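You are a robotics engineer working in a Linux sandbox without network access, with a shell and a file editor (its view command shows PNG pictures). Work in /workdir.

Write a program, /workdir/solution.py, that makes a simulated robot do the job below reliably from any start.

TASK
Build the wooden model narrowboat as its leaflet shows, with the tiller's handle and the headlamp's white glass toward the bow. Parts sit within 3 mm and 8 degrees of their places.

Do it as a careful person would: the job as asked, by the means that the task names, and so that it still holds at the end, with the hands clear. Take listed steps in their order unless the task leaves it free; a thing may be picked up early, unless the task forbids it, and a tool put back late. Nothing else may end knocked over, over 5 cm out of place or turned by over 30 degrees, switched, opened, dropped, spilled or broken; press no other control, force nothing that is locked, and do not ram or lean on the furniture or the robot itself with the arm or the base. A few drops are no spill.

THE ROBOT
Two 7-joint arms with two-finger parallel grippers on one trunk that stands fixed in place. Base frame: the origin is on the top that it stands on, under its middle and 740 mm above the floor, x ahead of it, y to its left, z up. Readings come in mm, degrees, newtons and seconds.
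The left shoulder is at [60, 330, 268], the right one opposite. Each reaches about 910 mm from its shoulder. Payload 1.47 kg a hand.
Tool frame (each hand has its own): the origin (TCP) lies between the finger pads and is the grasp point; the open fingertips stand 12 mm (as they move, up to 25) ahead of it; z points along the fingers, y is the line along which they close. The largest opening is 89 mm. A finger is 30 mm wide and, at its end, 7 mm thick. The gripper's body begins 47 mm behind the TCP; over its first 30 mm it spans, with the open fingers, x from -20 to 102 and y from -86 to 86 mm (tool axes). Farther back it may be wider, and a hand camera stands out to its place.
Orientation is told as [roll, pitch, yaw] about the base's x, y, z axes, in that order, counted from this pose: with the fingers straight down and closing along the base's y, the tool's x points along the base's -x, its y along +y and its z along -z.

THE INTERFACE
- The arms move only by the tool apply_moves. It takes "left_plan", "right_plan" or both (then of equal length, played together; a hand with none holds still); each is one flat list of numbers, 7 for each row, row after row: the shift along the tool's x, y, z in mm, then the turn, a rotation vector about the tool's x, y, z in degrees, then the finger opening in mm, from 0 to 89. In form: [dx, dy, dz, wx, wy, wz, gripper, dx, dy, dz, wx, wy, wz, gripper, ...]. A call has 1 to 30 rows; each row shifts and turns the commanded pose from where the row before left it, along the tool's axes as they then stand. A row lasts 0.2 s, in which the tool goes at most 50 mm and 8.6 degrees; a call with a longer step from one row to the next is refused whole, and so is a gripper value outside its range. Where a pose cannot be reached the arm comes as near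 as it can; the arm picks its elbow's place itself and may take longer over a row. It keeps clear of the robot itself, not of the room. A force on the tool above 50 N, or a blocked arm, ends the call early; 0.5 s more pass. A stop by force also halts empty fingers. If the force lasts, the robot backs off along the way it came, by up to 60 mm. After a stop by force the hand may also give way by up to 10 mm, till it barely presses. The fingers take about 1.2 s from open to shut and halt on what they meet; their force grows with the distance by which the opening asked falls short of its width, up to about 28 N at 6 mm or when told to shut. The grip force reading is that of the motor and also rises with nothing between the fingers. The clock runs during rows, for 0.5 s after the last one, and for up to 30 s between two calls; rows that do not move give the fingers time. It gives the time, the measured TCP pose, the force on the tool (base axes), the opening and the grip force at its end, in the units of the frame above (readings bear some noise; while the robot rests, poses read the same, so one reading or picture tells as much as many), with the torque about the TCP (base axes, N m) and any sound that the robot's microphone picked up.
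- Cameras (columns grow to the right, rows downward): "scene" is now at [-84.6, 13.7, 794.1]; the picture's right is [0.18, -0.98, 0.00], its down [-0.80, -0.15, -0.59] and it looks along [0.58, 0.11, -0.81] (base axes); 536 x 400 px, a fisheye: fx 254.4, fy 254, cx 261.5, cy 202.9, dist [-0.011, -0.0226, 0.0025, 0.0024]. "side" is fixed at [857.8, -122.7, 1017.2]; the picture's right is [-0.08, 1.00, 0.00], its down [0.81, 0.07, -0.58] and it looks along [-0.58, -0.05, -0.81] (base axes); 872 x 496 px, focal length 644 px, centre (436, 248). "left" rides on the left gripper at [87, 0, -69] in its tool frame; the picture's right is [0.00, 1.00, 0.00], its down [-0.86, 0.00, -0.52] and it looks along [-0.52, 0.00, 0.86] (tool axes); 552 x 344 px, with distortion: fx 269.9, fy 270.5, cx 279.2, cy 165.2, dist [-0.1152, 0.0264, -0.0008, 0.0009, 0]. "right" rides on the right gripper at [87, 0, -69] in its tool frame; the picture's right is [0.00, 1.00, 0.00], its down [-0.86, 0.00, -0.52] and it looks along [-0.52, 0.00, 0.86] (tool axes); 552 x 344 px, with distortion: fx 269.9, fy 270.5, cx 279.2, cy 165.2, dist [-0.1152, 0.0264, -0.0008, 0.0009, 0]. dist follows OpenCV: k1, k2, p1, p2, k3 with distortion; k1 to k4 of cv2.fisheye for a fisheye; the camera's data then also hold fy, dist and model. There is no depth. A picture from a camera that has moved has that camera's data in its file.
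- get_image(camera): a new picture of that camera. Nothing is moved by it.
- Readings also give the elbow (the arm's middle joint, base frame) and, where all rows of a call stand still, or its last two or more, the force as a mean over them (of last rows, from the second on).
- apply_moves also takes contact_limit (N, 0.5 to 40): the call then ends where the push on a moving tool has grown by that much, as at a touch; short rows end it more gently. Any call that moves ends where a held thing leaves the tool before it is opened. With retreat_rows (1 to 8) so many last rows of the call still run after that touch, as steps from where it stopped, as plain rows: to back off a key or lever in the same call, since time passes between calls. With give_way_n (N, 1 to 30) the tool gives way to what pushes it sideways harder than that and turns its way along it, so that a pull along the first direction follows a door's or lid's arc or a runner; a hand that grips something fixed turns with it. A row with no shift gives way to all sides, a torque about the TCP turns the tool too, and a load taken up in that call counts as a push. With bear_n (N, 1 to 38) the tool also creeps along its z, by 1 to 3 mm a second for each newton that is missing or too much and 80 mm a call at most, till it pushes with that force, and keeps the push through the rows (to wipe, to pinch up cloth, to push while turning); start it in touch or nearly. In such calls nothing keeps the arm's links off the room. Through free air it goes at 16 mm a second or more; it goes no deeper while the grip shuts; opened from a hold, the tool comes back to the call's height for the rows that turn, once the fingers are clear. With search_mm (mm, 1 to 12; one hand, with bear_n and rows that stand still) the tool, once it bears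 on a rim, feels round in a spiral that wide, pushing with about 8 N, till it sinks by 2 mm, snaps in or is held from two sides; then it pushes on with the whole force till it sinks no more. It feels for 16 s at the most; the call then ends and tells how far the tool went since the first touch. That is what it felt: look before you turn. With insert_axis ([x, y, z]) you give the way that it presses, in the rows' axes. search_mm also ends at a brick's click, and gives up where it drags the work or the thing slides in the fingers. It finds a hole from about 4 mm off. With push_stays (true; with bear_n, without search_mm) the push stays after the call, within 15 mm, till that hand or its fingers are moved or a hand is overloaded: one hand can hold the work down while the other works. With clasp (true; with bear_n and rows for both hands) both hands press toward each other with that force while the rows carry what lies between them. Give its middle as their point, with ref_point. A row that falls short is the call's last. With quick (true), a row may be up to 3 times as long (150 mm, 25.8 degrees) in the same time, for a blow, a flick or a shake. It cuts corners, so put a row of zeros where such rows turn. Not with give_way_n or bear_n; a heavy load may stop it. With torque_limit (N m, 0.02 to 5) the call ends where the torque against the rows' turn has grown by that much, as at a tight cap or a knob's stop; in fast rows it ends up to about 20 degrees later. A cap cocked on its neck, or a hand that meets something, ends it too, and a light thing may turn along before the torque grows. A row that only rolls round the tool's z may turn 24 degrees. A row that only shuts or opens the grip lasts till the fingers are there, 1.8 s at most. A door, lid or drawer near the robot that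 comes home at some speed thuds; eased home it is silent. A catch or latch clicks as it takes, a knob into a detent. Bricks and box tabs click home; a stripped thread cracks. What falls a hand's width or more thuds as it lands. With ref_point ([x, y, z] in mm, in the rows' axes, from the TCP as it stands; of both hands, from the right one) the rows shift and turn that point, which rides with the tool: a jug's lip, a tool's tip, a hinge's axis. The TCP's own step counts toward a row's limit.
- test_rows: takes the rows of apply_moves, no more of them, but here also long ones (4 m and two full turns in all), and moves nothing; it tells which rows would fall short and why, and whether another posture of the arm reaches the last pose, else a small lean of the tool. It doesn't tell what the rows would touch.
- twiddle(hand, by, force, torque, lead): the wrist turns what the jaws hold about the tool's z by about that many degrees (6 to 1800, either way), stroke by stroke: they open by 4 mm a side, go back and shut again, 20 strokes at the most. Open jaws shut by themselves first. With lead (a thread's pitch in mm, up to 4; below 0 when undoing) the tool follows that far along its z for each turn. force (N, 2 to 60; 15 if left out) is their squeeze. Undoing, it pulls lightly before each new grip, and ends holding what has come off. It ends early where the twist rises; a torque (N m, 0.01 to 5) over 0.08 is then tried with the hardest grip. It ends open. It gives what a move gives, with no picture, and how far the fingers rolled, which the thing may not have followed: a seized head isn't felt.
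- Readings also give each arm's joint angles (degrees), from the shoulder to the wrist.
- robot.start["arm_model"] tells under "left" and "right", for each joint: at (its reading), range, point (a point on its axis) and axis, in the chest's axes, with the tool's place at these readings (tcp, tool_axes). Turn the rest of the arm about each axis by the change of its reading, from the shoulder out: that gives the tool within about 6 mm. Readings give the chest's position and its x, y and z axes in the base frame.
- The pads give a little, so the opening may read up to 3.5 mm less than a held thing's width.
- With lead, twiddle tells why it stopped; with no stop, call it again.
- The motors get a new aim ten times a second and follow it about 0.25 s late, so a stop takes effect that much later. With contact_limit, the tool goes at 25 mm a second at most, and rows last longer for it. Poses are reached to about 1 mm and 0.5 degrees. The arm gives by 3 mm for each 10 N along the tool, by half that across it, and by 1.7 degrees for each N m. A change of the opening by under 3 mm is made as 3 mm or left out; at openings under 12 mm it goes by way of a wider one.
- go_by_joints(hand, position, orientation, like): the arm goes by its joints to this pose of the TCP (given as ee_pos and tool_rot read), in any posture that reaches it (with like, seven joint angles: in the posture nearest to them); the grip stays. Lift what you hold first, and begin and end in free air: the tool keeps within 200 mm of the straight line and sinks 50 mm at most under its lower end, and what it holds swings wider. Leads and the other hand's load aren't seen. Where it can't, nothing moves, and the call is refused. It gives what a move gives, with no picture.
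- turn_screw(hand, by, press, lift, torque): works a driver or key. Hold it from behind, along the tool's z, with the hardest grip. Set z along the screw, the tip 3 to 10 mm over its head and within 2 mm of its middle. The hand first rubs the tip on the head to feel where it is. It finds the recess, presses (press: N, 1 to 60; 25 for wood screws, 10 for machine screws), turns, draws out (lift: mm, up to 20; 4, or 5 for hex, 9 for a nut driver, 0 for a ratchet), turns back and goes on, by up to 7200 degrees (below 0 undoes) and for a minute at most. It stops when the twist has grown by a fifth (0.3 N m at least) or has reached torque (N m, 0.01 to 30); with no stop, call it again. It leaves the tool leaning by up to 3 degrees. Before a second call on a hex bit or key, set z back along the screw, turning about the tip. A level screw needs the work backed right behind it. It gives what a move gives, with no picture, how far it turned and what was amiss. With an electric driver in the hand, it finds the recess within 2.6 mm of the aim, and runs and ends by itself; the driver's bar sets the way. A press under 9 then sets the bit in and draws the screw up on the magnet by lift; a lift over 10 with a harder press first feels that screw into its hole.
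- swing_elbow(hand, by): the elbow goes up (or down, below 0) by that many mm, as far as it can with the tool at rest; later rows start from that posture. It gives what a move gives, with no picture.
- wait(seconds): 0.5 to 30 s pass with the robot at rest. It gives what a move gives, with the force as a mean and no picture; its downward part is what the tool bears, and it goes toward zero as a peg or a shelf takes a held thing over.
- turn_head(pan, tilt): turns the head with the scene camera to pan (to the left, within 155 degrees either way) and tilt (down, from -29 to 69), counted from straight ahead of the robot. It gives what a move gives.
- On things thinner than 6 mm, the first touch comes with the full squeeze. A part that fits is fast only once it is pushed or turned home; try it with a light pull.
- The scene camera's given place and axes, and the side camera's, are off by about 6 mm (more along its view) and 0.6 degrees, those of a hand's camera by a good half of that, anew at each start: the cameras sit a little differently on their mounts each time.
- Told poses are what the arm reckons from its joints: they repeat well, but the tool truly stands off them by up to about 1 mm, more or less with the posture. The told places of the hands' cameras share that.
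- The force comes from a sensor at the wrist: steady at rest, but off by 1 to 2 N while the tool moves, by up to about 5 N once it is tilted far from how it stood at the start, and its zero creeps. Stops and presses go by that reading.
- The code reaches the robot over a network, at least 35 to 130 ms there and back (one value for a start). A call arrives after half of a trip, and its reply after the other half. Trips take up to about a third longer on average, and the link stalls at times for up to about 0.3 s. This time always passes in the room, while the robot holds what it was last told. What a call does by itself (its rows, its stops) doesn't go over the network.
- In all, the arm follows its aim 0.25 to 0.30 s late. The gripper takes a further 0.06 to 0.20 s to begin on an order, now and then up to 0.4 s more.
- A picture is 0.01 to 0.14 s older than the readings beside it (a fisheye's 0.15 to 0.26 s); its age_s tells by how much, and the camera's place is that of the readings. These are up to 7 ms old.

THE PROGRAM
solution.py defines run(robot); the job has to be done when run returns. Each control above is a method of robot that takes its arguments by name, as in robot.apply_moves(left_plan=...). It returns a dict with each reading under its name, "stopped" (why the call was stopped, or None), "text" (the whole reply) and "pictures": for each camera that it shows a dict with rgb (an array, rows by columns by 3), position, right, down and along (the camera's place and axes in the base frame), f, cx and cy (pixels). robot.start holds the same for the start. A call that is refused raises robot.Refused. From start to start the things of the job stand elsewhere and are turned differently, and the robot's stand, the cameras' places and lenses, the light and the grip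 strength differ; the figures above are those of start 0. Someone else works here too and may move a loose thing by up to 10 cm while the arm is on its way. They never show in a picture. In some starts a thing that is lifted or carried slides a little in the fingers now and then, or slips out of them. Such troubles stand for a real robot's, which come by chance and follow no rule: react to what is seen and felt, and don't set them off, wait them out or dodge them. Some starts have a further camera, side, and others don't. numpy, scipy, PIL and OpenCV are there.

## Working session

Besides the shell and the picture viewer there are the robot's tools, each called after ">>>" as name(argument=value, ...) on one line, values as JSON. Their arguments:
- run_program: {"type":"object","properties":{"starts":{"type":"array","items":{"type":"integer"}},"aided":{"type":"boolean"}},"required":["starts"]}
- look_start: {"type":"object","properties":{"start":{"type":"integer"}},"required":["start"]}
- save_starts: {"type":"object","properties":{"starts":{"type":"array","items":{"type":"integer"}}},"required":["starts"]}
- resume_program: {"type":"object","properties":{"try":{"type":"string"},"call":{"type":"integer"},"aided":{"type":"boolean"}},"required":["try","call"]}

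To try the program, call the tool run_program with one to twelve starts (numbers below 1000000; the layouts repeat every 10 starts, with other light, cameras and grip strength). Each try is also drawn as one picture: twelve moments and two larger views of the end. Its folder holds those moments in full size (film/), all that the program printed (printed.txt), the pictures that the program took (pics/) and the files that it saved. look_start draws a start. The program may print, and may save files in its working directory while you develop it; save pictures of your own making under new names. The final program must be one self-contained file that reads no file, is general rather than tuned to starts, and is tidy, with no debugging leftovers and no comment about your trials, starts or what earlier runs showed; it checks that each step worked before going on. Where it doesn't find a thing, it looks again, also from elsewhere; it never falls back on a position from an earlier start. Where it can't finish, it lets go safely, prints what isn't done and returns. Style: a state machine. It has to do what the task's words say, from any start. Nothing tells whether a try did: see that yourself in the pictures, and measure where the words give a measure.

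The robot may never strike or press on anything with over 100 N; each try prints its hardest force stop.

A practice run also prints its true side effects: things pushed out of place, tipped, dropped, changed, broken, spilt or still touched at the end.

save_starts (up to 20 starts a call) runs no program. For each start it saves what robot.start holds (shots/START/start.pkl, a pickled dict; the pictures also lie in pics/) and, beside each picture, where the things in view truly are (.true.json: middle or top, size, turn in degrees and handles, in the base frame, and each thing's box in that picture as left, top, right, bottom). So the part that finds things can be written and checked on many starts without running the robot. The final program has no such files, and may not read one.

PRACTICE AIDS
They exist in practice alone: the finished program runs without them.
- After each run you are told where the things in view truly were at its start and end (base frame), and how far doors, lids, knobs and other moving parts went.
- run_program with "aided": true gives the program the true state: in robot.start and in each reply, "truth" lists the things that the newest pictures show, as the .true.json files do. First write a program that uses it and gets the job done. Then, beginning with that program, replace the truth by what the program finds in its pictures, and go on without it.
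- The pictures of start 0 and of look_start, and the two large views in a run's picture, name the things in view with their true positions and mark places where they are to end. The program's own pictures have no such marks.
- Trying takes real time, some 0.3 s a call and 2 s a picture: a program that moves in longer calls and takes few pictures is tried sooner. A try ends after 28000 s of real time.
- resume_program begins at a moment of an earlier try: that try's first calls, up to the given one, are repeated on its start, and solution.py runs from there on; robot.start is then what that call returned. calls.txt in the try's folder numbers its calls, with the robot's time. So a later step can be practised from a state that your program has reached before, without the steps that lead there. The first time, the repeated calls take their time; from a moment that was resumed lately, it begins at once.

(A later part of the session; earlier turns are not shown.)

```bash
cd /workdir && cat src/f_bench.py
```

```text
# ---------------------------------------------------------------- the bench

WALLS = [box((-900, -520), (-1400, 1400), (0, 1500), GREY)] + [  # nothing is known about the room beyond these
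    box((-900, 1400), (side * 930, side * 1400), (0, 1500), GREY) for side in (-1, 1)]
# Places to look at from high up, on a hand's own side: x, y, the bearings to try, and the elevation.
SURVEYS = (((410, 130, (0, -30), 70), (430, 400, (0, 30, -30), 73),
            (120, 480, (180, 150, -150, 120, -120), 65), (130, 130, (180, 150, -150), 70)),
           ((470, 250, (40, 70, 10), 65), (500, 0, (-20, 0), 60), (300, 560, (90, 60, 120), 70),
            (40, 460, (-150, 180, -120), 60), (60, 170, (150, 180, 120), 55), (270, 0, (-90, -60, -120), 80)))
# Views of the hull that tell how a camera sits: place along the hull, distance, bearing, elevation.
CALIBRATION = ((-130, 190, 0, 80), (-130, 170, -90, 50), (130, 190, 0, 45), (130, 170, 90, 60), (0, 260, 180, 65),
               (130, 210, 50, 75), (-130, 210, -50, 68), (0, 240, 90, 72), (0, 240, -90, 72))


class Bench:
    """The arms, what is known to be on the table, and the looking that keeps this knowledge fresh."""

    def __init__(self, robot):
        self.robot, readings = robot, dict(robot.start)
        self.arms = [Arm(robot, hand, readings) for hand in HANDS]
        self.cameras = {arm: Camera(robot.start["pictures"][arm.hand], arm.pose) for arm in self.arms}
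        for arm, mate in zip(self.arms, self.arms[::-1]):
            arm.mate = mate
        self.active = self.arms[0]
        self.fixtures = {}
        self.loose, self.built, self.holders = [], [], []
        self.seated = set()  # the steps that are done
        self.span = -330, 330  # how far to each side the table is known to reach
        self.calibrated = set()

    # -- what is where

    @property
    def hull(self):
        return self.fixtures[HULL]

    def things(self, without=None):
        return [thing for thing in [*self.fixtures.values(), *self.built, *self.loose] if thing is not without]

    def missing(self):
        known = [thing.kind for thing in self.things()]
        return [kind for kind in PARTS if known.count(kind) < kind.count]

    def seat(self, step):
        _, x, z = STEPS[step]
        return self.hull.pose @ frame((x, 0, z))

    def in_seat(self, step, pose, leniency=1.0):
        apart, askew = difference(STEPS[step][0], pose, self.seat(step))
        return apart < 2.8 * leniency and askew < 8 * leniency

    def place_boat(self, pose):
        self.fixtures[HULL] = Thing(HULL, pose)
        self.built = [Thing(STEPS[step][0], self.seat(step)) for step in sorted(self.seated)]

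    def background(self):
        """Solids that stand for the leaflet and for the other people's things behind it."""
        if LEAFLET not in self.fixtures:
            return [box((385, 900), (-420, 420), (0, 275), GREY), box((600, 1200), (-450, 450), (0, 600), GREY)]
        foot, wide = self.fixtures[LEAFLET].pose, (-214, 214)
        return moved([Solid(slab((-4, 200), wide, 0), slab((148, 200), wide, 268), GREY),
                      box((200, 700), (-330, 330), (0, 600), GREY), box((145, 700), (-900, 900), (0, 50), GREY)], foot)

    def obstacles(self, without=None):
        """Coarse solids for planning the arms' ways."""
        solids = [thing.bounds for thing in self.things(without) if thing.kind is not LEAFLET]
        return solids + self.holders + self.background() + WALLS

    def surroundings(self, without=None):
        """Fine solids for planning where the fingers go."""
        return solids_of(self.things(without)) + self.holders + self.background() + TRUNK

    # -- taking turns

    @contextlib.contextmanager
    def planning(self):
        """Within this, each arm plans as if its mate were out of the way."""
        for arm in self.arms:
            arm.taken_as_parked = True
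        try:
            yield
        finally:
            for arm in self.arms:
                arm.taken_as_parked = False

    def park(self, arm):
        if gap_between(arm.pose, arm.park_pose)[0] > 10:
            solids = self.obstacles()
            if not (arm.travel(arm.park_pose, PARK_JOINTS, solids) or arm.go(arm.park_pose, solids)):
                raise Trouble(f"the {arm.hand} arm found no way to its resting place")

    def use(self, arm):
        self.park(arm.mate)
        self.active = arm

    # -- looking

    def snap(self, arm):
        arm.rest()
        picture = self.robot.get_image(camera=arm.hand)["pictures"][arm.hand]
        return View(picture, self.cameras[arm], arm.opening)

    def standpoints(self, arm, target, distance, bearings, elevation):
        """The ways in which an arm can look at a place: cost, bearing, pose and posture of each."""
        solids, found = self.obstacles(), []
        screens = TRUNK + (self.background() if LEAFLET in self.fixtures else [])
        with self.planning():
            for bearing in bearings:
                pose = camera_pose(np.array(target, float), distance, bearing, elevation)
                eye = carry(pose, CAMERA_PLACE)
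                if cast(screens, eye, unit(target - eye)[None])[0][0] < distance - 25:
                    continue
                postures = arm.postures([pose], solids, WIDEST)
                if postures and (arm.margins(postures[0][1], solids, hand_outline(WIDEST)) > (6, 16, CRUISE + 6)).all():
                    found.append((postures[0][0], bearing, pose, postures[0][1]))
        return sorted(found, key=lambda standpoint: standpoint[0])

    def view_from(self, arm, pose, posture):
        """The view from a standpoint with the fingers wide open, or None if there is no way to it."""
        self.use(arm)
        if not arm.travel(pose, posture, self.obstacles()):
            return None
        if arm.grip < WIDEST:
            arm.set_grip(WIDEST)
        return self.snap(arm)

    def look(self, arm, target, distance, bearings, elevation):
        """A list with one view of a place from the best of some bearings, or an empty one."""
        for _, _, pose, posture in self.standpoints(arm, target, distance, bearings, elevation):
            if view := self.view_from(arm, pose, posture):
                return [view]
        return []

    def circle(self, target, distance, count, first=0):
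        """Yields views of a place from well different sides, with the arm that gets round it best."""
        def spread(standpoint, taken):
            apart = min((abs((standpoint[1] - other[1] + 180) % 360 - 180) for other in taken), default=110)
            return min(apart, 110) - 0.4 * standpoint[0]

        tours = []
        for arm in self.arms:
            standpoints = []
            for farther, elevation in (0, 56), (0, 72), (40, 45), (40, 60), (85, 42), (40, 85), (85, 60), (85, 85):
                if len({bearing for cost, bearing, _, _ in standpoints if cost < 90}) < 2 * count:
                    found = self.standpoints(arm, target, distance + farther, range(first, first + 360, 30), elevation)
                    standpoints += [(cost + farther / 2, *rest) for cost, *rest in found]
            taken, worth = [], 25.0 * (arm is self.active)
            while standpoints and len(taken) < count + 2:
                best = max(range(len(standpoints)), key=lambda k: spread(standpoints[k], taken))
                worth += max(spread(standpoints[best], taken), 5) * (len(taken) < count)
                taken.append(standpoints.pop(best))
            tours.append((worth * bool(taken), arm, sorted(taken[:count], key=lambda s: s[3][6]) + taken[count:]))
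        for _, arm, tour in sorted(tours, key=lambda tour: -tour[0]):
            left = count
            for _, _, pose, posture in tour:
                if left and (view := self.view_from(arm, pose, posture)):
                    left -= 1
                    yield view
            if left < count:
                return

    def survey(self, arm, number):
        """Views of an arm's side of the table; each number of survey looks from other places."""
        views = []
        for x, y, bearings, elevation in SURVEYS[number % 2]:
            x, y, veer = np.array([x, y, 0]) + arm.random.uniform(-50, 50, 3) * (number > 1)
            views += self.look(arm, np.array([x, arm.side * y, 0]), 430, arm.side * np.add(bearings, veer), elevation)
        return views

    def find_fixtures(self, kinds, views):
        for kind in kinds:
            thing = self.fixtures.get(kind) or find_fixture(kind, views, self.things())
            if thing:
                self.fixtures[kind] = thing

    def track_boat(self, views, level, screens=(), reaches=(7, 4.5, 3, 2, 1.5, 1.5)):
        """Fits the boat to some views, by what carries the seats on that level. False if they show it gone."""
        steps = [step for step in self.seated if not STEPS[step][0].small and (
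            level < ROOF_TOP or STEPS[step][0] is ROOF)]
        guide = Shape(seated_solids(steps) + hull_solids() * (level < ROOF_TOP), 3, 10)
        screens = [*screens, *solids_of(thing for thing in self.built if thing.kind.small)]
        pose = self.hull.pose
        fit = refine(guide, flat(*pose[:2, 3], yaw_of(pose)), views,
                     stiffness((2, 2, 0.7), (0.2, 0.2, 0.6)), screens, reaches, start=pose)
        LOG("boat", fit.support, fit.points, fit.pose)
        SHOW("boat", views[-1], [(guide, fit.pose)], screens)
        if fit.support > 0.45:
            self.place_boat(fit.pose)
        return fit.support > 0.45 or fit.points < 25

    def find_boat(self, views):
        """Finds the boat anew, with what is built on it."""
        boat = Kind("boat", Shape(HULL.shape.solids + seated_solids(self.seated), 4, 3000), ())
        thing = find_fixture(boat, views, [thing for thing in self.fixtures.values() if thing.kind is not HULL])
        if thing:
            self.place_boat(thing.pose)
        return bool(thing)

    def calibrate(self, arm):
        """Finds how a hand's camera sits on its mount, from several views of the hull."""
        views = []
        for x, distance, bearing, elevation in CALIBRATION:
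            if len(views) < 5:
                bearings = arm.side * bearing + np.array([0, 25, -25])
                views += self.look(arm, carry(self.hull.pose, (x, 0, DECK)), distance, bearings, elevation)
        if len(views) < 3:
            raise Trouble(f"the {arm.hand} camera got too few views of the hull")
        level = flat(*self.hull.pose[:2, 3], yaw_of(self.hull.pose))
        fit = refine(HULL.shape, level, views, stiffness((8, 8, 0.3), (0.1, 0.1, 2)),
                     reaches=(14, 11, 9, 7, 5, 3, 2, 1.5, 1.5), calibrate=True)
        LOG("calibration", len(views), fit.support)
        if fit.support < 0.5:
            self.cameras[arm].offset = np.eye(4)
            del self.fixtures[HULL]
            raise Trouble(f"the {arm.hand} camera's views of the hull do not agree")
        self.place_boat(fit.pose)
        self.calibrated.add(arm)

    def examine(self, thing, views, level=None):
        """The pose of a thing near where it is believed, or None. With a level, the boat is fitted there as well."""
        shape, screens = thing.kind.shape, solids_of(self.things(thing))
        if not views:
            return None
        if level is not None:
            self.track_boat(views, level, thing.solids)
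        belief = stiffness(1.5, 3) + depth_belief(views[0], thing.centre, 0.3) * (len(views) == 1)
        guesses = [thing.pose] + [thing.pose @ spin for spin in thing.kind.lookalikes if len(views) > 2]
        poses = [refine(shape, guess, views, belief, screens, (6, 4, 2.5, 1.5, 1.5)).pose for guess in guesses]
        merit, pose = max(((merit_of(shape, pose, views, screens) - 0.05 * (pose is not poses[0]), pose)
                           for pose in poses), key=lambda pair: pair[0])
        LOG("examine", thing.kind, len(views), merit, difference(thing.kind, pose, thing.pose))
        SHOW("examine", views[-1], [(shape, pose)], screens)
        return pose if merit > 0.4 else None

    def astray(self):
        """Looks along the boat. Returns the steps whose fitting is not seen in its seat, each with that fitting."""
        doubtful = [step for step in sorted(self.seated) if STEPS[step][0].small]
        for x, distance, first in ((-105, 230, 0), (90, 230, 0), (-105, 190, 15), (90, 190, 15)):
            near = [step for step in doubtful if (STEPS[step][1] < 0) == (x < 0)]
            views = list(self.circle(carry(self.hull.pose, (x, 0, ROOF_LEVEL)), distance, 3, first)) if near else []
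            if views and self.track_boat(views, DECK):
                for step, thing in zip(sorted(self.seated), self.built):
                    pose = self.examine(thing, seeing(views, thing.kind, thing.pose)) if step in near else None
                    if pose is not None and self.in_seat(step, pose, 1.25):
                        doubtful.remove(step)
        return [(step, thing) for step, thing in zip(sorted(self.seated), self.built) if step in doubtful]

    def note(self, thing):
        """Takes a part as lying loose; where the roof is first seen, its rest is under it."""
        self.loose = [other for other in self.loose if not thing.overlaps(other)] + [thing]
        self.span = min(self.span[0], thing.centre[1]), max(self.span[1], thing.centre[1])
        if thing.kind is ROOF and not self.holders:
            self.holders = moved(roof_rest_solids(), flat(*thing.centre[:2], yaw_of(thing.pose)))

    def confirm(self, views, spot):
        """Corrects or drops the records of the large parts near a place: a falling part may have hit them."""
        for thing in list(self.loose):
            if not thing.kind.small and np.linalg.norm(thing.centre - spot) < thing.kind.shape.radius + 100:
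                pose = self.examine(thing, seeing(views, thing.kind, thing.pose))
                self.loose.remove(thing)
                self.loose += [] if pose is None else [Thing(thing.kind, pose)]

    def inspect(self, spot, likely):
        """Looks closely at a place and notes the missing part that lies there, if one does."""
        kinds, views = [kind for kind in self.missing() if kind.small] if likely.small else [likely], []
        for view in self.circle(spot, 175 if likely.small else 170 + likely.shape.radius / 2, 3):
            views.append(view)
            remainder = Remainder(view, self.things())
            if len(views) == 1 and likely.small and all(remainder.denies(kind, spot) for kind in kinds):
                return
        thing = identify(kinds, views, self.things(), spot) if views else None
        LOG("inspect", spot, likely, len(views), thing)
        if thing:
            self.note(thing)

    def take_stock(self, views, visits=14):
        """Notes the missing parts that some views from afar show, going close to each small or doubtful one."""
        self.find_fixtures(FIXTURES, views)
        guesses, visited = [], []
        for thing in discover([kind for kind in self.missing() if not kind.small], views, self.things()):
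            if thing.merit > CERTAIN:
                self.note(thing)
            else:
                guesses.append((2 + thing.merit, thing.centre, thing.kind))
        while len(visited) < visits and self.missing():
            remainders, here = [Remainder(view, self.things()) for view in views], self.active.pose[:3, 3]
            spots = guesses + [(fit - (kind in (CHIMNEY, ROOF)) - (spot[0] > 570), spot, kind)
                               for kind in self.missing() for fit, _, _, spot in sightings(kind, remainders)]
            spots = [(fit - np.linalg.norm(spot - here) / 1500, spot, kind) for fit, spot, kind in spots
                     if kind in self.missing() and all(
                         np.linalg.norm(spot - other) > max(25, kind.shape.radius / 2) for other, sought in visited
                         if sought is kind or (sought.small and kind.small))]
            if not spots:
                break
            visited.append(max(spots, key=lambda spot: spot[0])[1:])
            self.inspect(*visited[-1])
```

```bash
cd /workdir && cat src/g_grasp.py
```

```text
# ---------------------------------------------------------------- planning how to move a part

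PAD_SETBACK = 1.4  # the pads end this far behind the fingertips
STAND_OFF, LIFT, HOVER = 55.0, 45.0, 14.0
REGRASP = 15.0  # the cost of taking a part once more
SLACK = 4.0  # room between each finger and a part that is let go


@dataclasses.dataclass(eq=False)
class Hold:
    """A way to hold a part."""
    flaw: float
    pinch: Pinch  # None for pressing on it with shut fingers
    tool: np.ndarray  # the tool's pose in the part's frame


@dataclasses.dataclass(eq=False)
class Stop:
    """One end of a plan: where the part is, and how the arm works there."""
    cost: float
    pose: np.ndarray
    opening: float
    way: np.ndarray  # the direction in which the open fingers get clear of the part
    posture: np.ndarray = None


@dataclasses.dataclass(eq=False)
class Plan:
    """How one arm takes a part and where it sets it down."""
    cost: float
    arm: Arm
    hold: Hold
    take: Stop
    leave: Stop
    inserted: bool  # whether the part goes into its seat, and not only to a handier place

    def tool(self, stop):
        return stop.pose @ self.hold.tool


def finger_places(pinch, axes, floors):
    """Yields how poorly and where the tool, turned to `axes` in the part's frame, can grip a pinch.

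    After the best place come others, to either side of it and less deep, for where room is short.
    `floors` lists the planes, as upward direction and level, that the fingertips have to stay above.
    """
    least, most = np.array(pinch.least, float), np.array(pinch.most, float)
    middle, sides = (least + most) / 2, most - least > 1
    patch = np.stack(np.meshgrid(*map(np.linspace, least, most, np.where(sides, 27 // sides.sum() ** 2 + 2, 1))), -1)
    patch = (patch.reshape(-1, 3) - middle) @ axes
    tips = np.mgrid[-16:16.1:1, 0:1, -14:22:0.5].reshape(3, -1).T
    behind = tips[:, None, 2] - PAD_SETBACK - patch[:, 2]
    inside = np.minimum(PAD_HALF_WIDTH - abs(tips[:, None, 0] - patch[:, 0]), np.minimum(behind, PAD_LENGTH - behind))
    covered = np.clip(inside / 3, 0, 1).mean(1)
    span = covered ** (1 / sides.sum()) * np.linalg.norm(most - least)
    half = np.array([PAD_HALF_WIDTH, pinch.width / 2 + 7, 0])
    heights = np.array([(middle + tips @ axes.T) @ up - abs(up @ axes) @ half - level for up, level in floors])
    flaws = 160 / (span + 1e-6) + 10 * (1 - covered) + 0.4 * (np.clip(4.5 - heights, 0, None) ** 2).sum(0)
    flaws[(heights.min(0) < 1) | (span < 3)] = np.inf
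    flaws += 0.1 * abs(tips[:, 0]) + 0.05 * tips[:, 2]
    aside, _, deeper = (tips - tips[flaws.argmin()]).T
    for penalty, allowed in ((0, True), (14, aside >= 5), (14, aside <= -5), (14, deeper <= -10)):
        costs = np.where(allowed, flaws + penalty, np.inf)
        if costs.min() < flaws.min() + 30:
            yield costs.min(), frame(middle + axes @ (tips[costs.argmin()] - Z * tip_reach(pinch.width)), axes)


def floor_under(kind, pose):
    """The plane that a part rests on, in its own frame: upward direction and level."""
    sunk = pose[2, 2] > 0.99 and pose[2, 3] > BOARD_HEIGHT - 3
    return pose[2, :3], 0.0 if sunk else (kind.shape.corners @ pose[2, :3]).min()


def holds(pinches, floors):
    """Yields the ways to hold a part that goes from one floor to another."""
    (up, _), (later_up, _) = floors
    for pinch in pinches:
        if abs(pinch.axis @ up) < 0.75 and abs(pinch.axis @ later_up) < 0.45:
            for side, lean in itertools.product((1, -1), range(-75, 76, 15)):
                ahead = carry(turn(pinch.axis * lean), unit(pinch.axis * (up @ pinch.axis) - up))
                if ahead @ later_up < 0.03:
                    axes = np.c_[np.cross(side * pinch.axis, ahead), side * pinch.axis, ahead]
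                    for flaw, tool in finger_places(pinch, axes, floors + pinch.ledges):
                        yield Hold(5 * pinch.flaw + flaw, pinch, tool)


def rough_pinches(kind, pose):
    """Pinches from all round, square to its faces or not: good enough to bring a part into the open."""
    shape, up = kind.shape, pose[2, :3]
    half = abs(up) * np.ptp(shape.corners @ up) / 2
    for heading in range(0, 180, 15):
        axis, across = (carry(turn(Z * heading), [X, Y]) @ pose[:3, :3])
        points = shape.skin - shape.centre
        reach = points[abs(points @ across) < PAD_HALF_WIDTH + 2] @ axis
        middle = shape.centre + axis * (reach.min() + reach.max()) / 2
        if np.ptp(reach) < WIDEST - 10:
            yield Pinch(axis, np.ptp(reach), middle - half, middle + half, 8, rough=True)


def unhandiness(tool, aiming=False):
    """A cost for how far a tool leans, and for how flat its camera looks at what it holds or is `aiming` at."""
    elevation = 90 - angle_between(tool[:3, :3] @ CAMERA_PLACE, Z)
    if elevation < 4 and aiming:
        return np.inf
    return (angle_between(tool[:3, 2], -Z) / 17) ** 2 + 0.6 * max(0, 37 - elevation)


def crowding(tools, opening, solids, wanted=6.0):
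    """A cost for how little room the hand has in some poses, floors aside; infinite where it would touch."""
    blades, body = hand_points(round(opening))
    hand, spare, tight = np.vstack([blades, body]), np.repeat([0, 3], [len(blades), len(body)]), []
    for tool in tools:
        points = carry(tool, hand)
        gaps = points[:, 2] - spare
        if gaps.min() < 0.5 or (gaps := clearance(solids, points, 9) - spare).min() < 0.5:
            return np.inf
        tight.append(points[gaps < wanted])
    tight = np.vstack(tight)
    return 1.5 * max(0, wanted - clearance(solids, tight + 3.5 * Z, 9).min()) ** 1.5 if len(tight) else 0.0


def along(tool, way, distances):
    return [frame(way * distance) @ tool for distance in distances]


def cheapest(choices):
    return min(filter(None, choices), key=lambda choice: choice.cost, default=None)


class Site:
    """Poses of a part, all with the same side up, any of which will do as one end of a plan."""

    def __init__(self, shape, poses, judge):
        self.poses, self.stops = poses, {}
        solids = functools.cache(lambda k: moved(shape.solids, poses[k]))
        self.judge = functools.cache(lambda k, hold: judge(poses[k], solids(k), hold))


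class Planner:
    """Finds the handiest way to bring a loose part to its seat, or else to where that is possible."""

    def __init__(self, bench, thing, seat, barred):
        self.bench, self.kind, self.barred = bench, thing.kind, barred
        self.pose = rested(thing.kind, thing.pose)
        self.solids, self.coarse = bench.surroundings(thing), bench.obstacles(thing)
        self.seat = self.target([seat @ spin for spin in self.kind.turns])
        # A square peg also goes in askew, and its part can then be taken again from above.
        self.askew = [self.target([seat @ spin]) for spin in QUARTERS[1:] if self.kind in (TILLER, LAMP)]
        self.podiums = [self.target(poses) for poses in self.podium_poses()]
        self.sockets = self.seat, *self.askew
        self.reseating = functools.cache(lambda site: self.best(self.source(site.poses[0]), self.seat, patience=1))
        self.known_holds = {}

    def podium_poses(self):
        """Yields where to put a bow board that lies flat, so that it can then be taken in a way that seats it.

        Laid on the narrow bow, it lets the fingers reach down beside it. Else it is stood on its peg.
        """
        hull, built = self.bench.hull.pose, [part.kind for part in self.bench.built]
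        if self.kind is BOW_BOARD and LAMP not in built:
            yield from ([hull @ frame((162, 0, DECK + 4)) @ turn(Y * 90) @ spin] for spin in self.kind.turns)
        if self.kind is BOW_BOARD and ROOF in built:
            for x, level in (145, DECK), (48, ROOF_TOP):
                yield [hull @ flat(x, 0, heading, level + 9) for heading in range(0, 360, 15)]

    def taking(self, pose, own, hold):
        """The Stop for taking the part, whose solids are `own`, and the tool poses that it needs; or None."""
        tool, width = pose @ hold.tool, hold.pinch.width
        path = along(tool, -tool[:3, 2], (0, 18, 36, STAND_OFF))
        for spare, penalty in ((7.5, 0), (4, 6)):
            opening = min(width + 2 * spare, WIDEST)
            cost = penalty + crowding(path, opening, self.solids + own, min(spare, 6))
            if cost < np.inf and (cost := cost + crowding(along(tool, Z, (0, 15, 30)), width, self.solids, 4)) < np.inf:
                return Stop(cost, pose, opening, -tool[:3, 2]), [path[-1], tool, raised(tool, LIFT)]
        return None

    def leaving(self, pose, own, hold):
        """The same for setting the part down."""
        tool, opening = pose @ hold.tool, hold.pinch.width + 2 * SLACK
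        cost = crowding(along(tool, Z, (0, 12, 25)), hold.pinch.width, self.solids)
        for way in (unit(Z - tool[:3, 2]), -tool[:3, 2], Z) if cost < np.inf else ():
            path = along(tool, way, (0, 10, 22, 36, STAND_OFF))
            stop = Stop(cost + crowding(path, opening, self.solids + own, 3.5), pose, opening, way)
            if stop.cost < np.inf:
                return stop, [raised(tool, LIFT), tool, path[-1]]
        return None

    def alike(self, pose):
        """The pose, and the others that an upright round part cannot be told from."""
        upright = self.kind.folds == ROUND and abs(pose[2, 2]) > 0.9999
        return [pose @ spin for spin in self.kind.turns] if upright else [pose]

    def source(self, pose, rough=False):
        return Site(self.kind.shape, [pose] if rough else self.alike(pose), self.taking)

    def target(self, poses):
        return Site(self.kind.shape, poses, self.leaving)

    def stops(self, arm, site, hold, most, postures):
        """Yields stops at up to so many poses of a site, the likeliest first, in up to so many postures each."""
        tools, tries = np.array(site.poses) @ hold.tool, most + 8
        for k in np.argsort(arm.strains(tools)) if len(tools) > 2 else range(len(tools)):
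            barred = any(who is arm and max(gap_between(tools[k], other)) < 8 for who, other in self.barred)
            if most and tries and not barred and site.judge(k, hold):
                stop, path = site.judge(k, hold)
                found = arm.postures(path, self.coarse, stop.opening)[:postures]
                most, tries = most - bool(found), tries - 1
                for cost, posture in found:
                    yield dataclasses.replace(stop, cost=stop.cost + 0.25 * cost, posture=posture)

    def options(self, source, target, pinches):
        """The holds for going from one site to another, each with its least cost, cheapest first."""
        start, end = source.poses[0], target.poses[0]
        floors = floor_under(self.kind, start), floor_under(self.kind, end)
        headroom = round(min(floors[0][1] + start[2, 3], 20))  # beside a narrow support, the fingers can go lower
        key = tuple(pinches), headroom, tuple(np.hstack([*floors[0], *floors[1]]).round(2))
        if key not in self.known_holds:
            self.known_holds[key] = list(holds(pinches, floors))
            if headroom > 8 and start[2, 2] < 0.99:
                self.known_holds[key] += holds(pinches, ((floors[0][0], floors[0][1] - headroom), floors[1]))
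        options = [(hold.flaw + unhandiness(start @ hold.tool) + unhandiness(end @ hold.tool, target in self.sockets), hold)
                   for hold in self.known_holds[key]]
        return sorted((option for option in options if option[0] < np.inf), key=lambda option: option[0])

    def best(self, source, target, pinches=None, patience=4):
        """The best plan from one site to another, or None."""
        plans = []
        for least, hold in self.options(source, target, pinches or self.kind.pinches):
            if len(plans) >= patience or any(plan.cost < least + 10 for plan in plans):
                break
            for arm in self.bench.arms:
                key = arm, hold
                for site in source, target:
                    if key not in site.stops and all(end.stops.get(key, True) for end in (source, target)):
                        site.stops[key] = cheapest(self.stops(arm, site, hold, 2, 1))
                take, leave = source.stops.get(key), target.stops.get(key)
                if take and leave:
                    cost = least + take.cost + leave.cost + 2 * (arm is not self.bench.active)
                    plans.append(Plan(cost, arm, hold, take, leave, target in self.sockets))
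        return cheapest(plans)

    def onto_boat(self, pose, patience):
        """The best plan from a pose to the seat, or failing that to where it is upright on the boat; or None."""
        source = self.source(pose)
        plan = self.best(source, self.seat, patience=patience)
        if plan or pose[2, 2] > 0.99:
            return plan
        return cheapest(dataclasses.replace(plan, cost=plan.cost + REGRASP + self.reseating(site).cost)
                        for site in self.askew + self.podiums
                        if self.reseating(site) and (plan := self.best(source, site, patience=patience)))

    def clearings(self):
        """Open places on the table, the roomiest and handiest first."""
        right, left = self.bench.span
        spots = np.mgrid[120:481:15, max(right + 30, -420):min(left - 15, 420):15, 8:9].reshape(3, -1).T
        room = np.minimum(clearance(self.coarse + TRUNK, spots, 150, -np.inf),
                          clearance(self.bench.background(), spots + 70 * Z, 150, -np.inf))
        columns = np.min([np.linalg.norm(spots - arm.column[0], axis=1) for arm in self.bench.arms], axis=0)
        distance = np.linalg.norm(spots - self.pose[:3, 3], axis=1)
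        worth = np.minimum(room, 110) + 0.4 * np.minimum(columns, 290) - 0.03 * distance
        worth[room < min(self.kind.shape.radius + 14, 60)] = -np.inf
        for _ in range(4):
            if worth.max() > -np.inf:
                spot = spots[worth.argmax()]
                yield spot * [1, 1, 0]
                worth[np.linalg.norm(spots - spot, axis=1) < 110] = -np.inf

    def has_room(self, pose):
        points = carry(pose, self.kind.shape.edge[::3])
        right, left = self.bench.span
        return (clearance(self.coarse + TRUNK, points, 15, -np.inf).min() > 10
                and right - 30 < points[:, 1].min() and points[:, 1].max() < left + 30)

    def shifts(self):
        """Yields ways to put the part down elsewhere: its site now, the pinches, and its pose as let go and after."""
        kind, sides = self.kind, [Thing(self.kind, rest).pose for rest in self.kind.stands]
        tilts = [min(angle_between(carry(spin, side[2, :3]), self.pose[2, :3]) for spin in kind.turns)
                 for side in sides]
        same = kind.grounded(self.pose) if min(tilts) < 1 else sides[np.argmin(tilts)]
        source = self.source(self.pose)
        yield source, kind.pinches, same, same
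        yield from ((source, kind.pinches, side, side) for side, tilt in zip(sides, tilts) if tilt > min(tilts))
        for topple in kind.topples:
            before = kind.lying(topple.before)
            after = kind.grounded(swing(before[:3, :3] @ topple.after, -Z) @ before)
            yield source, topple.pinches, Thing(kind, before).pose, Thing(kind, after).pose
        yield self.source(self.pose, rough=True), tuple(rough_pinches(kind, self.pose)), same, same

    def detour(self):
        """A plan that brings the part to where it can be seated from.

        Failing that, one that leaves it more upright, or at least in the open and turned another way.
        """
        plans, spots, random = [], list(self.clearings()), self.bench.active.random
        for source, pinches, *sides in self.shifts():
            before, after = (frame(-carry(side, self.kind.shape.centre) * [1, 1, 0]) @ side for side in sides)

            def plan_to(places, patience=4):
                return places and self.best(source, self.target([place @ before for place in places]), pinches, patience)

            for spot in spots:
                places = [flat(*spot[:2], heading) for heading in random.permutation(range(0, 360, 30))]
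                places = [place for place in places if self.has_room(place @ after)]
                if not (plan := plan_to(places[:2], 1) or plan_to(places, 1)):
                    continue
                plans.append(dataclasses.replace(plan, cost=plan.cost + random.uniform(1000, 1040) - 300 * after[2, 2]))
                sequels = [sequel.cost if (sequel := self.onto_boat(place @ after, 1)) else np.inf for place in places]
                handy = ([*itertools.compress(places, np.less(sequels, min(sequels) + more))] for more in (12, 60))
                if plan := next(filter(None, map(plan_to, handy)), None):
                    plans.append(dataclasses.replace(plan, cost=plan.cost + REGRASP + min(sequels)))
                    break
            if any(plan.cost < 190 for plan in plans):
                break
        return cheapest(plans)

    def drag(self):
        """A plan to draw a part that cannot be gripped toward the open, under the shut fingertips; or None."""
        shape, length = self.kind.shape, 24 if self.kind.folds == ROUND else 40  # a round part soon rolls out
        skin, centre = carry(self.pose, shape.skin), carry(self.pose, shape.centre)
        top = skin[np.argmax(skin[:, 2] - 0.35 * np.linalg.norm((skin - centre)[:, :2], axis=1))]

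        def openness(shift):
            gaps = clearance(self.solids, skin + np.linspace(0 * Z, shift, 5)[:, None], 40, -np.inf)
            return gaps[-1].mean() - 100 * (gaps.min() < min(gaps[0].min(), 1.5) - 1)

        shifts = [carry(turn(Z * heading), X * length) for heading in range(0, 360, 20)]
        leans = [0 * Y] + [axis * angle for angle in (15, -15, 30, -30, 45, -45, 60, -60) for axis in (Y, X)]
        for shift, lean in itertools.product(sorted(shifts, key=openness)[:-4:-1], leans):
            def judge(pose, _, hold):
                path = along(pose @ hold.tool, shift, (0, 0.5, 1))
                path = [raised(path[0], STAND_OFF), *path, raised(path[-1], STAND_OFF)]
                cost = crowding(path, 0, self.solids, 4)
                return (Stop(cost, pose, 0, Z), path) if cost < np.inf else None

            site, plans = Site(shape, [self.pose], judge), []
            for arm, heading in itertools.product(self.bench.arms, range(0, 360, 30)):
                tip = flat(*top[:2], heading, top[2]) @ tool_pose((0, 0, 0), lean)
                lowest = np.sign(-tip[2, :3].round(3)) * (PAD_HALF_WIDTH, 7, tip_reach(0))
                hold = Hold(0, None, inverse(self.pose) @ tip @ frame(-lowest))
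                plans += [Plan(stop.cost, arm, hold, stop, dataclasses.replace(stop, pose=frame(shift) @ self.pose), False)
                          for stop in self.stops(arm, site, hold, 1, 1)]
            if plans:
                return cheapest(plans)
        return None

    def shorten(self, plan):
        """Chooses the plan's ends so that the part is carried a short way. Returns whether there is a way."""
        arm, hold = plan.arm, plan.hold
        sites = (self.source(plan.take.pose, hold.pinch.rough),
                 self.target([plan.leave.pose @ spin for spin in self.kind.turns[:ROUND if plan.inserted else 1]]))
        ends = [[stop, *self.stops(arm, site, hold, 10, 3)] for stop, site in zip((plan.take, plan.leave), sites)]

        def effort(pair):
            return pair[0].cost + pair[1].cost + 0.1 * Router.SWEEP @ abs(pair[0].posture - pair[1].posture)

        plan.take, plan.leave = min(itertools.product(*ends), key=effort)
        lifted = arm.chain.solve(raised(plan.tool(plan.take), LIFT), plan.take.posture, rounds=8)[0][0]
        hand = hand_outline(hold.pinch.width, carry(inverse(hold.tool), self.kind.shape.edge[::4]))
        return Router(arm, lifted, plan.leave.posture, self.coarse, hand).route(200) is not None

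    def plan(self):
        with self.bench.planning():
            for _ in range(4):
                plan = self.onto_boat(self.pose, 4)
                if not plan or plan.cost > 130:
                    plan = cheapest([plan, self.detour()])
                if not plan:
                    return self.drag()
                if self.shorten(plan):
                    return plan
                self.barred.append((plan.arm, plan.tool(plan.leave)))
                for site in *self.sockets, *self.podiums:
                    site.stops.clear()
        return None
```

```bash
cd /workdir && cat src/c_vision.py && cat dev/hook.py dev/s1.py dev/s2.py
```

```text
# ---------------------------------------------------------------- seeing

# For each paint, and last for the table: mean and spread of brightness, redness and blueness (see View._tints).
TINTS = np.array([
    [(-0.45, 0.66, 0.14), (0.32, 0.17, 0.11)], [(-0.73, -0.55, -0.09), (0.30, 0.19, 0.10)],
    [(-0.75, -0.42, 0.65), (0.38, 0.14, 0.14)], [(-0.10, 0.46, -0.25), (0.32, 0.10, 0.20)],
    [(-0.08, 0.12, -0.55), (0.30, 0.10, 0.20)], [(-0.30, 0.11, -0.56), (0.38, 0.10, 0.22)],
    [(-1.40, -0.06, 0.16), (0.42, 0.07, 0.10)], [(0.22, -0.11, 0.14), (0.20, 0.04, 0.05)],
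    [(-0.10, -0.15, 0.23), (0.20, 0.03, 0.04)], [(-0.82, 0.01, 0.18), (0.24, 0.05, 0.06)],
    [(-0.05, 0.01, -0.02), (0.30, 0.05, 0.08)], [(0.03, -0.10, 0.18), (0.25, 0.04, 0.05)],
    [(-0.08, 0.01, -0.01), (0.26, 0.04, 0.055)]], "f4")
TYPICAL_TABLE = np.array([5.2, 0.2, -0.33], "f4")


def paint_evidence(tints):
    """For each paint and for the table, how much each pixel looks like it: from -1 to 1."""
    distances = np.array([np.sqrt(cv2.transform(np.square((tints - mean) / spread), np.ones((1, 3))))
                          for mean, spread in TINTS])
    rival = np.minimum(distances[TABLE], 3.2)
    evidence = np.clip((rival - distances) / 1.5, -1, 1)
    evidence[TABLE] = np.clip(3 - distances[TABLE], -1, 1)
    return evidence.astype("f2")


class Camera:
    """A hand's camera: how it truly sits on its mount, and how the bare table looks to it."""

    def __init__(self, picture, tool):
        self.place = inverse(tool) @ told_pose(picture)
        self.offset = np.eye(4)
        self.table_tints = []  # as seen from high up


def told_pose(picture):
    axes = np.array([picture["right"], picture["down"], picture["along"]]).T
    return frame(picture["position"], Rotation.from_matrix(axes).as_matrix())


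class View:
    """One picture, with what stood in front of the camera as it was taken."""

    def __init__(self, picture, camera, opening):
        self.camera, self.told = camera, told_pose(picture)
        self.tool = self.told @ inverse(camera.place)
        self.fingers = moved(finger_solids(round(opening)), self.tool)
        self.focal = np.array([picture["f"], picture["fy"]], "f4")
        self.middle, self.dist = np.array([picture["cx"], picture["cy"]], "f4"), np.array(picture["dist"], "f4")
        self.colours = cv2.GaussianBlur(picture["rgb"].astype("f4"), (0, 0), 0.6)
        self.size = np.array(self.colours.shape[1::-1])
        self.grid = np.mgrid[0:self.size[0]:2, 0:self.size[1]:2].T + 0.5  # the middles of blocks of four pixels
        self.evidence = paint_evidence(self._tints())

    @property
    def pose(self):
        return self.told @ self.camera.offset

    def _tints(self):
        """Each pixel's brightness, redness and blueness, counted from the table's."""
        tints = np.log(self.colours + 12) @ np.array([[0.5, 1, 0], [0.4, -1, -1], [0.1, 0, 1]], "f4")
        pixels = self.grid[::3, ::3].reshape(-1, 2).astype(int)
        x, y, _ = self.on_level(pixels, 0).T
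        ground = tints[pixels[:, 1], pixels[:, 0]][(x > 0) & (x < 390) & (abs(y) < 480)]
        known = self.camera.table_tints
        table = np.median(known, axis=0) if known else TYPICAL_TABLE
        for spread in [(0.45, 0.05, 0.06)] if known else [(0.7, 0.15, 0.15), (0.5, 0.1, 0.1), (0.5, 0.07, 0.07)]:
            bare = (abs(ground - table) < spread).all(1)
            if bare.sum() > 300:
                table = np.median(ground[bare], axis=0)
        if bare.sum() > 300 and self.pose[2, 3] > 300:
            known.append(table)
        return tints - table

    def pixels(self, points):
        """Where points, given in the camera's frame, show in the picture."""
        depth = np.maximum(points[..., 2], 1)
        x, y = points[..., 0] / depth, points[..., 1] / depth
        k1, k2, p1, p2, k3 = self.dist
        r = np.minimum(x * x + y * y, 4)
        gain = 1 + r * (k1 + r * (k2 + r * k3))
        return np.stack([x * gain + 2 * p1 * x * y + p2 * (r + 2 * x * x),
                         y * gain + p1 * (r + 2 * y * y) + 2 * p2 * x * y], -1) * self.focal + self.middle

    def rays(self, pixels):
        """The directions of pixels in the base frame."""
        plain = (np.reshape(pixels, (-1, 1, 2)).astype(float) - self.middle) / self.focal
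        plain = cv2.undistortPointsIter(plain, np.eye(3), self.dist, None, None, (cv2.TERM_CRITERIA_COUNT, 12, 0))
        return unit(np.c_[plain[:, 0], np.ones(len(plain))]) @ self.pose[:3, :3].T

    def on_level(self, pixels, height):
        eye, rays = self.pose[:3, 3], self.rays(pixels)
        return eye + rays * ((height - eye[2]) / np.minimum(rays[:, 2:], -1e-6))

    def inside(self, pixels, margin=0):
        return ((pixels >= margin) & (pixels <= self.size - 1 - margin)).all(-1)

    def shows(self, points, screens=(), margin=5):
        """Which of some points are in the picture and not hidden."""
        eye = self.pose[:3, 3]
        local = carry(inverse(self.pose), points)
        depth = cast([*self.fingers, *screens], eye, unit(points - eye))[0]
        return self.inside(self.pixels(local), margin) & (local[:, 2] > 20) & (
            depth > np.linalg.norm(local, axis=1) - 2)

    def sample(self, image, pixels):
        pixels = pixels.astype("f4")
        return cv2.remap(image, pixels[..., 0], pixels[..., 1], cv2.INTER_CUBIC, borderMode=cv2.BORDER_REPLICATE)

    def paint_at(self, pixels, paints):
        """From -1 to 1, how much pixels look like those paints."""
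        spots = np.clip(np.rint(pixels), 0, self.size - 1).astype(int)
        return self.evidence[paints, spots[..., 1], spots[..., 0]].astype(float)


def outline(view, shape, pose, screens, margin):
    """The shape's edge points that the view should show: index, pixel, normal there, paints on both sides."""
    seen = inverse(view.pose) @ pose
    eye = inverse(seen)[:3, 3]
    a, b = (((eye - shape.edge) * face).sum(1) > 0 for face in (shape.face_a, shape.face_b))
    points = carry(seen, shape.edge)
    pixels = view.pixels(points)
    sharp = (shape.face_a * shape.face_b).sum(1) < 0.8
    index = np.flatnonzero(((a != b) | (a & b & sharp)) & view.inside(pixels, margin + 2) & (points[:, 2] > 20))
    if not len(index):
        return index, np.zeros((0, 2)), np.zeros((0, 2)), np.zeros((2, 0), int)
    pixels, distance = pixels[index], np.linalg.norm(points[index], axis=1)
    along = view.pixels(points[index] + 0.1 * shape.tangent[index] @ seen[:3, :3].T) - pixels
    normals = unit(along[:, ::-1] * [1, -1])

    def beside(steps):
        return view.rays(np.vstack([pixels + step * normals for step in steps]))

    depth, paint, facing = (np.array(np.split(part, 2)) for part in
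                            cast(shape.solids, eye, beside((-0.3, 0.3)) @ pose[:3, :3]))
    hidden = cast([*view.fingers, *screens], view.pose[:3, 3], beside((-margin, 0, margin)))[0].reshape(3, -1)
    good = (abs(depth.min(0) - distance - 0.75) < 2.25) & (hidden[1] > distance - 1.5)
    good &= hidden.min(0) > distance - 3 - 2 * margin * distance / view.focal[0]
    good &= (paint[0] != paint[1]) | ((facing[0] * facing[1]).sum(1) < 0.5)
    return index[good], pixels[good], normals[good], paint[:, good]


def find_edges(view, pixels, normals, paints, reach):
    """How far along each normal the likeliest edge lies, and how clear it is."""
    steps = np.arange(-reach - 1, reach + 1.01, 0.5)
    spots = pixels[:, None] + steps[:, None] * normals[:, None]
    colours = view.sample(view.colours, spots)
    slope = np.linalg.norm(colours[:, 2:] - colours[:, :-2], axis=2)
    before, here, after = slope[:, :-2], slope[:, 1:-1], slope[:, 2:]
    steps, spots = steps[2:-2], spots[:, 2:-2]
    merit = np.where((here > before) & (here >= after), np.sqrt(here), 0) * np.exp(-0.5 * (steps / reach) ** 2)
    for side, paint in zip((-2, 2), paints):
        likeness = view.paint_at(spots + side * normals[:, None], paint[:, None])
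        merit *= np.where(paint[:, None] < 0, 1, 1.6 + likeness)
    best = np.arange(len(merit)), merit.argmax(1)
    bend = np.minimum(before[best] - 2 * here[best] + after[best], -1e-6)
    shift = steps[best[1]] + np.clip(0.25 * (before[best] - after[best]) / bend, -0.5, 0.5)
    return shift, np.where(merit[best] > 0, np.clip((here[best] - 3) / 9, 0, 1), 0)


def stiffness(shifts, turns, axes=np.eye(3)):
    """How firmly a pose is believed, from its spreads along and about some axes."""
    both = np.kron(np.eye(2), axes)
    return both @ np.diag(np.r_[np.broadcast_to(shifts, 3), np.broadcast_to(turns, 3)] ** -2.0) @ both.T


def depth_belief(view, point, spread):
    """The belief that a point keeps its distance from a camera, which one picture tells poorly."""
    sight = unit(point - view.pose[:3, 3])
    return block_diag(np.outer(sight, sight) / spread ** 2, np.zeros((3, 3)))


def edge_equations(view, shape, pose, screens, reach):
    """How the found edges' misses change with the thing's pose and with the camera's, the misses, their weights."""
    index, pixels, normals, paints = outline(view, shape, pose, screens, max(reach, 2.5))
    if len(index) < 6:
        return np.zeros((0, 12)), np.zeros(0), np.zeros(0)
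    shift, clear = find_edges(view, pixels, normals, paints, reach)
    points = carry(pose, shape.edge[index])
    local = carry(inverse(view.pose), points)
    pull = np.array([((view.pixels(local + 0.01 * axis) - pixels) * normals).sum(1) for axis in np.eye(3)]).T / 0.01
    outer = pull @ view.pose[:3, :3].T
    rates = np.c_[outer, np.radians(np.cross(points - carry(pose, shape.centre), outer)),
                  -pull, -np.radians(np.cross(local, pull))]
    return rates, shift, clear * np.where((paints[0] == paints[1]), 0.4, 1)


@dataclasses.dataclass
class Fit:
    pose: np.ndarray
    support: float  # the share of the outline that lies on edges
    points: int
    firmness: np.ndarray


def refine(shape, pose, views, belief, screens=(), reaches=(4, 2.5, 1.5, 1.5), calibrate=False, start=None):
    """Fits a shape's outline to the pictures, held to `pose` by the 6x6 `belief`.

    With `calibrate`, the views' camera is fitted on its mount as well.
    """
    camera, believed = views[0].camera, pose
    pose = pose if start is None else start
    free = 12 if calibrate else 6
    prior = block_diag(belief, stiffness(4, 0.7))[:free, :free]
    for reach in reaches:
        parts = [edge_equations(view, shape, pose, screens, reach) for view in views]
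        rates, misses, clear = (np.concatenate(column) for column in zip(*parts))
        share = np.concatenate([np.full(len(part[1]), min(1, 60 / (part[2].sum() + 1))) for part in parts])
        drift = np.r_[carry(pose, shape.centre) - carry(believed, shape.centre), rotvec_of(pose @ inverse(believed)),
                      camera.offset[:3, 3], rotvec_of(camera.offset)][:free]
        rates, step, scale = rates[:, :free], np.zeros(free), reach / 4
        for softness in (3, 2, 1.3, 1, 1, 1):
            weights = share * clear / (scale ** 2 + ((misses - rates @ step) / softness) ** 2)
            firmness = rates.T @ (rates * weights[:, None]) + prior
            step = np.linalg.solve(firmness, rates.T @ (weights * misses) - prior @ drift)
        pose = nudge(pose, step[:6], shape.centre)
        if calibrate:
            camera.offset = camera.offset @ frame(step[6:9]) @ turn(step[9:])
    on_edge = (clear > 0.1) & (abs(misses - rates @ step) < 0.8)
    return Fit(pose, on_edge.sum() / max(len(misses), 1), len(misses), firmness[:6, :6])

import pickle,time,traceback,os,types
_T0=time.time(); _N=[0,0]; _J=[None]; _SEEN=set()
def _f(x):
    if isinstance(x,np.ndarray) and x.shape==(4,4): return f"<{' '.join(f'{v:.2f}' for v in x[:3,3])} | {' '.join(f'{v:.2f}' for v in rotvec_of(x))}>"
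    if isinstance(x,np.ndarray): return '['+' '.join(f'{v:.2f}' for v in x.ravel())+']'
    if isinstance(x,(float,np.floating)): return f'{x:.2f}'
    if isinstance(x,(list,tuple)): return '('+' '.join(map(_f,x))+')'
    if isinstance(x,Thing): return f'{x.kind.name}@{_f(x.centre.round(1))}t{angle_between(x.pose[:3,2],Z):.0f}m{x.merit:.2f}'
    if isinstance(x,Kind): return x.name
    return str(x)
def LOG(*a):
    with open('log.txt','a') as f: print(f'{time.time()-_T0:5.0f} c{_N[0]}',*map(_f,a),file=f)
def SHOW(tag,v,items,screens=()):
    s=3; im=cv2.resize(np.clip(v.colours,0,255).astype('u1')[:,:,::-1],None,fx=s,fy=s,interpolation=cv2.INTER_CUBIC)
    for k,(sh,T) in enumerate(items):
        scr=list(screens)+[q for s2,T2 in items[:k] for q in moved(s2.solids,T2)]
        for u in outline(v,sh,T,scr,2)[1]: cv2.circle(im,tuple((((u+.5)*s-.5)*8).astype(int)),7,((0,255,0),(255,0,255),(255,255,0))[k%3],-1,cv2.LINE_AA,3)
    _N[1]+=1; cv2.imwrite(f'o{_N[1]:03d}_{tag}.jpg',im[::-1,::-1]); LOG('  shown',f'o{_N[1]:03d}')
def _truth(T,j):
    for t in T:
        if j.kind.name in t['name'] and j.held is None and _J[1].name=='SEARCH' and str(t['centre']) not in _SEEN:
            _SEEN.add(str(t['centre'])); LOG('  true-lost',t['name'],np.array(t['centre']),'hull',carry(inverse(j.bench.hull.pose),t['centre']),'tilt',t['tilt'],'yaw',t['yaw'])
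        if j.kind.name in t['name'] and j.held is not None:
            P=j.arm.pose@j.held; d=np.array(t['centre'])-carry(P,j.kind.shape.centre)
            if np.linalg.norm(d)<60: LOG('  true-held',d,'tool',d@j.arm.pose[:3,:3],'tilt',t['tilt'],angle_between(P[:3,2],Z),'yaw',t['yaw'],yaw_of(P))
class _Spy:
    def __init__(s,r): s.r=r; s.start=r.start; s.Refused=r.Refused
    def __getattr__(s,n):
        f=getattr(s.r,n)
        def g(**k):
            _N[0]+=1
            try: r=BEFORE(s.r,n,k) or f(**k)
            except s.Refused as e: LOG('  REFUSED',n,str(e)[:300],k.get('hand'),np.array(k.get('like',0)),*[a.joints for a in _J[0].bench.arms]); raise
            r=AFTER(s.r,n,k,r)
            if n=='get_image' and r.get('truth') and _J[0] and _J[0].step is not None: _truth(r['truth'],_J[0])
            if r.get('stopped'): LOG('  stopped',n,r['stopped'])
            if 'search_mm' in k or 'bear_n' in k or 'heard' in r['text'] or 'sound' in r['text'].lower(): LOG('  text',' / '.join(l for l in r['text'].splitlines() if not l.startswith(('left_','right_','chest','head','time')))[:600])
            return r
        return g
_KINDS={k.name:k for k in PARTS+FIXTURES}
class _P(pickle.Pickler):
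    def persistent_id(s,o):
        if isinstance(o,_Spy): return ('robot',)
        if isinstance(o,Kind): return ('kind',o.name)
        if isinstance(o,State): return ('state',o.name)
        if isinstance(o,type) and o.__module__==Kind.__module__: return ('class',o.__name__)
def _load(path,robot):
    class U(pickle.Unpickler):
        def persistent_load(s,p): return robot if p[0]=='robot' else _KINDS[p[1]] if p[0]=='kind' else State[p[1]] if p[0]=='state' else globals()[p[1]]
    return U(open(path,'rb')).load()
RESUME=None
def _mark(job,state):
    LOG('==',state.name, job.kind.name if job.step is not None else '', 't=%.0f'%job.bench.active.readings['time'])
    if state.name in ('CHOOSE','ALIGN','INSERT'):
        v=job.views; job.views=[]; r=job.bench.active.readings; r.pop('pictures',None)
        _P(open(f'ck{_N[0]}.pkl','wb')).dump((job,state,_N[0])); job.views=v
_step0=Job.advance
def _step(self,state):
    _J[0]=self; _J[1:]=[state]; _mark(self,state)
    if STOP(self,state): return State.DONE
    try: return _step0(self,state)
    except Exception: LOG(traceback.format_exc()); print(traceback.format_exc()[-700:]); return State.DONE
Job.advance=_step
def STOP(job,state): return False
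def AFTER(robot,n,k,r): return r
def BEFORE(robot,n,k): return None
def run(robot):
    robot=_Spy(robot)
    if RESUME:
        job,state,_N[0]=_load(RESUME,robot); job.run(state)
    else: Job(robot).run()
def STOP(job,state): return time.time()-_T0>4500
# practice only: lets the held part go while it is lifted or carried, to try the recovery
_R=np.random.default_rng(int(time.time()*1000)%100000); _DROPS=collections.Counter(); _MODE={}
SHARE=0.7
def STOP(job,state): return time.time()-_T0>4800
def BEFORE(robot,n,k):
    j=_J[0]
    if j is None or j.held is None or n not in ('go_by_joints','apply_moves') or _DROPS[j.step]: return None
    st=_J[1].name; key=id(j.course),j.step,j.attempts[j.step]
    if key not in _MODE: _MODE[key]=_R.choice(['lift','first','later','align'],p=[.25,.5,.12,.13]) if _R.random()<SHARE else 'none'
    m=_MODE[key]; arm=j.arm; h=arm.hand; w=min(89,arm.opening+16); rows=np.reshape(k.get(h+'_plan',[]),(-1,7))
    if (m,st) in (('lift','GRASP'),('align','ALIGN')) and len(rows)>2 and rows[0,6]==0 and 'contact_limit' not in k:
        rows=rows.copy(); rows[_R.integers(len(rows)//2,len(rows)):,6]=w; r=robot.apply_moves(**{h+'_plan':rows.ravel().tolist()})
    elif st=='CARRY' and n=='go_by_joints' and (m=='first' or (m=='later' and _R.random()<0.4)):
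        q=arm.joints; d=np.array(k['like'])-q; f=_R.uniform(0.05,0.9); sec=max(abs(d).max()/35,1.2); T,U=arm.chain.forward([q+f*d,q+min(f+0.6/sec,1)*d])[0]
        arm._call(robot.go_by_joints,hand=h,position=T[:3,3].tolist(),orientation=Rotation.from_matrix(T[:3,:3]@FINGERS_DOWN).as_euler('xyz',degrees=True).tolist(),like=(q+f*d).tolist())
        arm.aim=T; rows=np.array(arm.rows_to(U,max(np.linalg.norm((U-T)[:3,3])/2.9,1))); rows[1:,6]=w; rows[-1,6]=w; r=robot.apply_moves(**{h+'_plan':rows.ravel().tolist()}); _N[0]+=1
    else: return None
    _DROPS[j.step]+=1; robot.apply_moves(**{h+'_plan':[0,0,0,0,0,0,w]}); r=dict(robot.apply_moves(**{h+'_plan':[0,0,0,0,0,0,0.]})); _N[0]+=2; P=np.array(r[h+'_ee_pos'])
    LOG('  DROP',j.kind,m,P,'hull',carry(inverse(j.bench.hull.pose),P),r[h+'_opening']); r['stopped']='the held thing left the tool (practice)'
    return r
```

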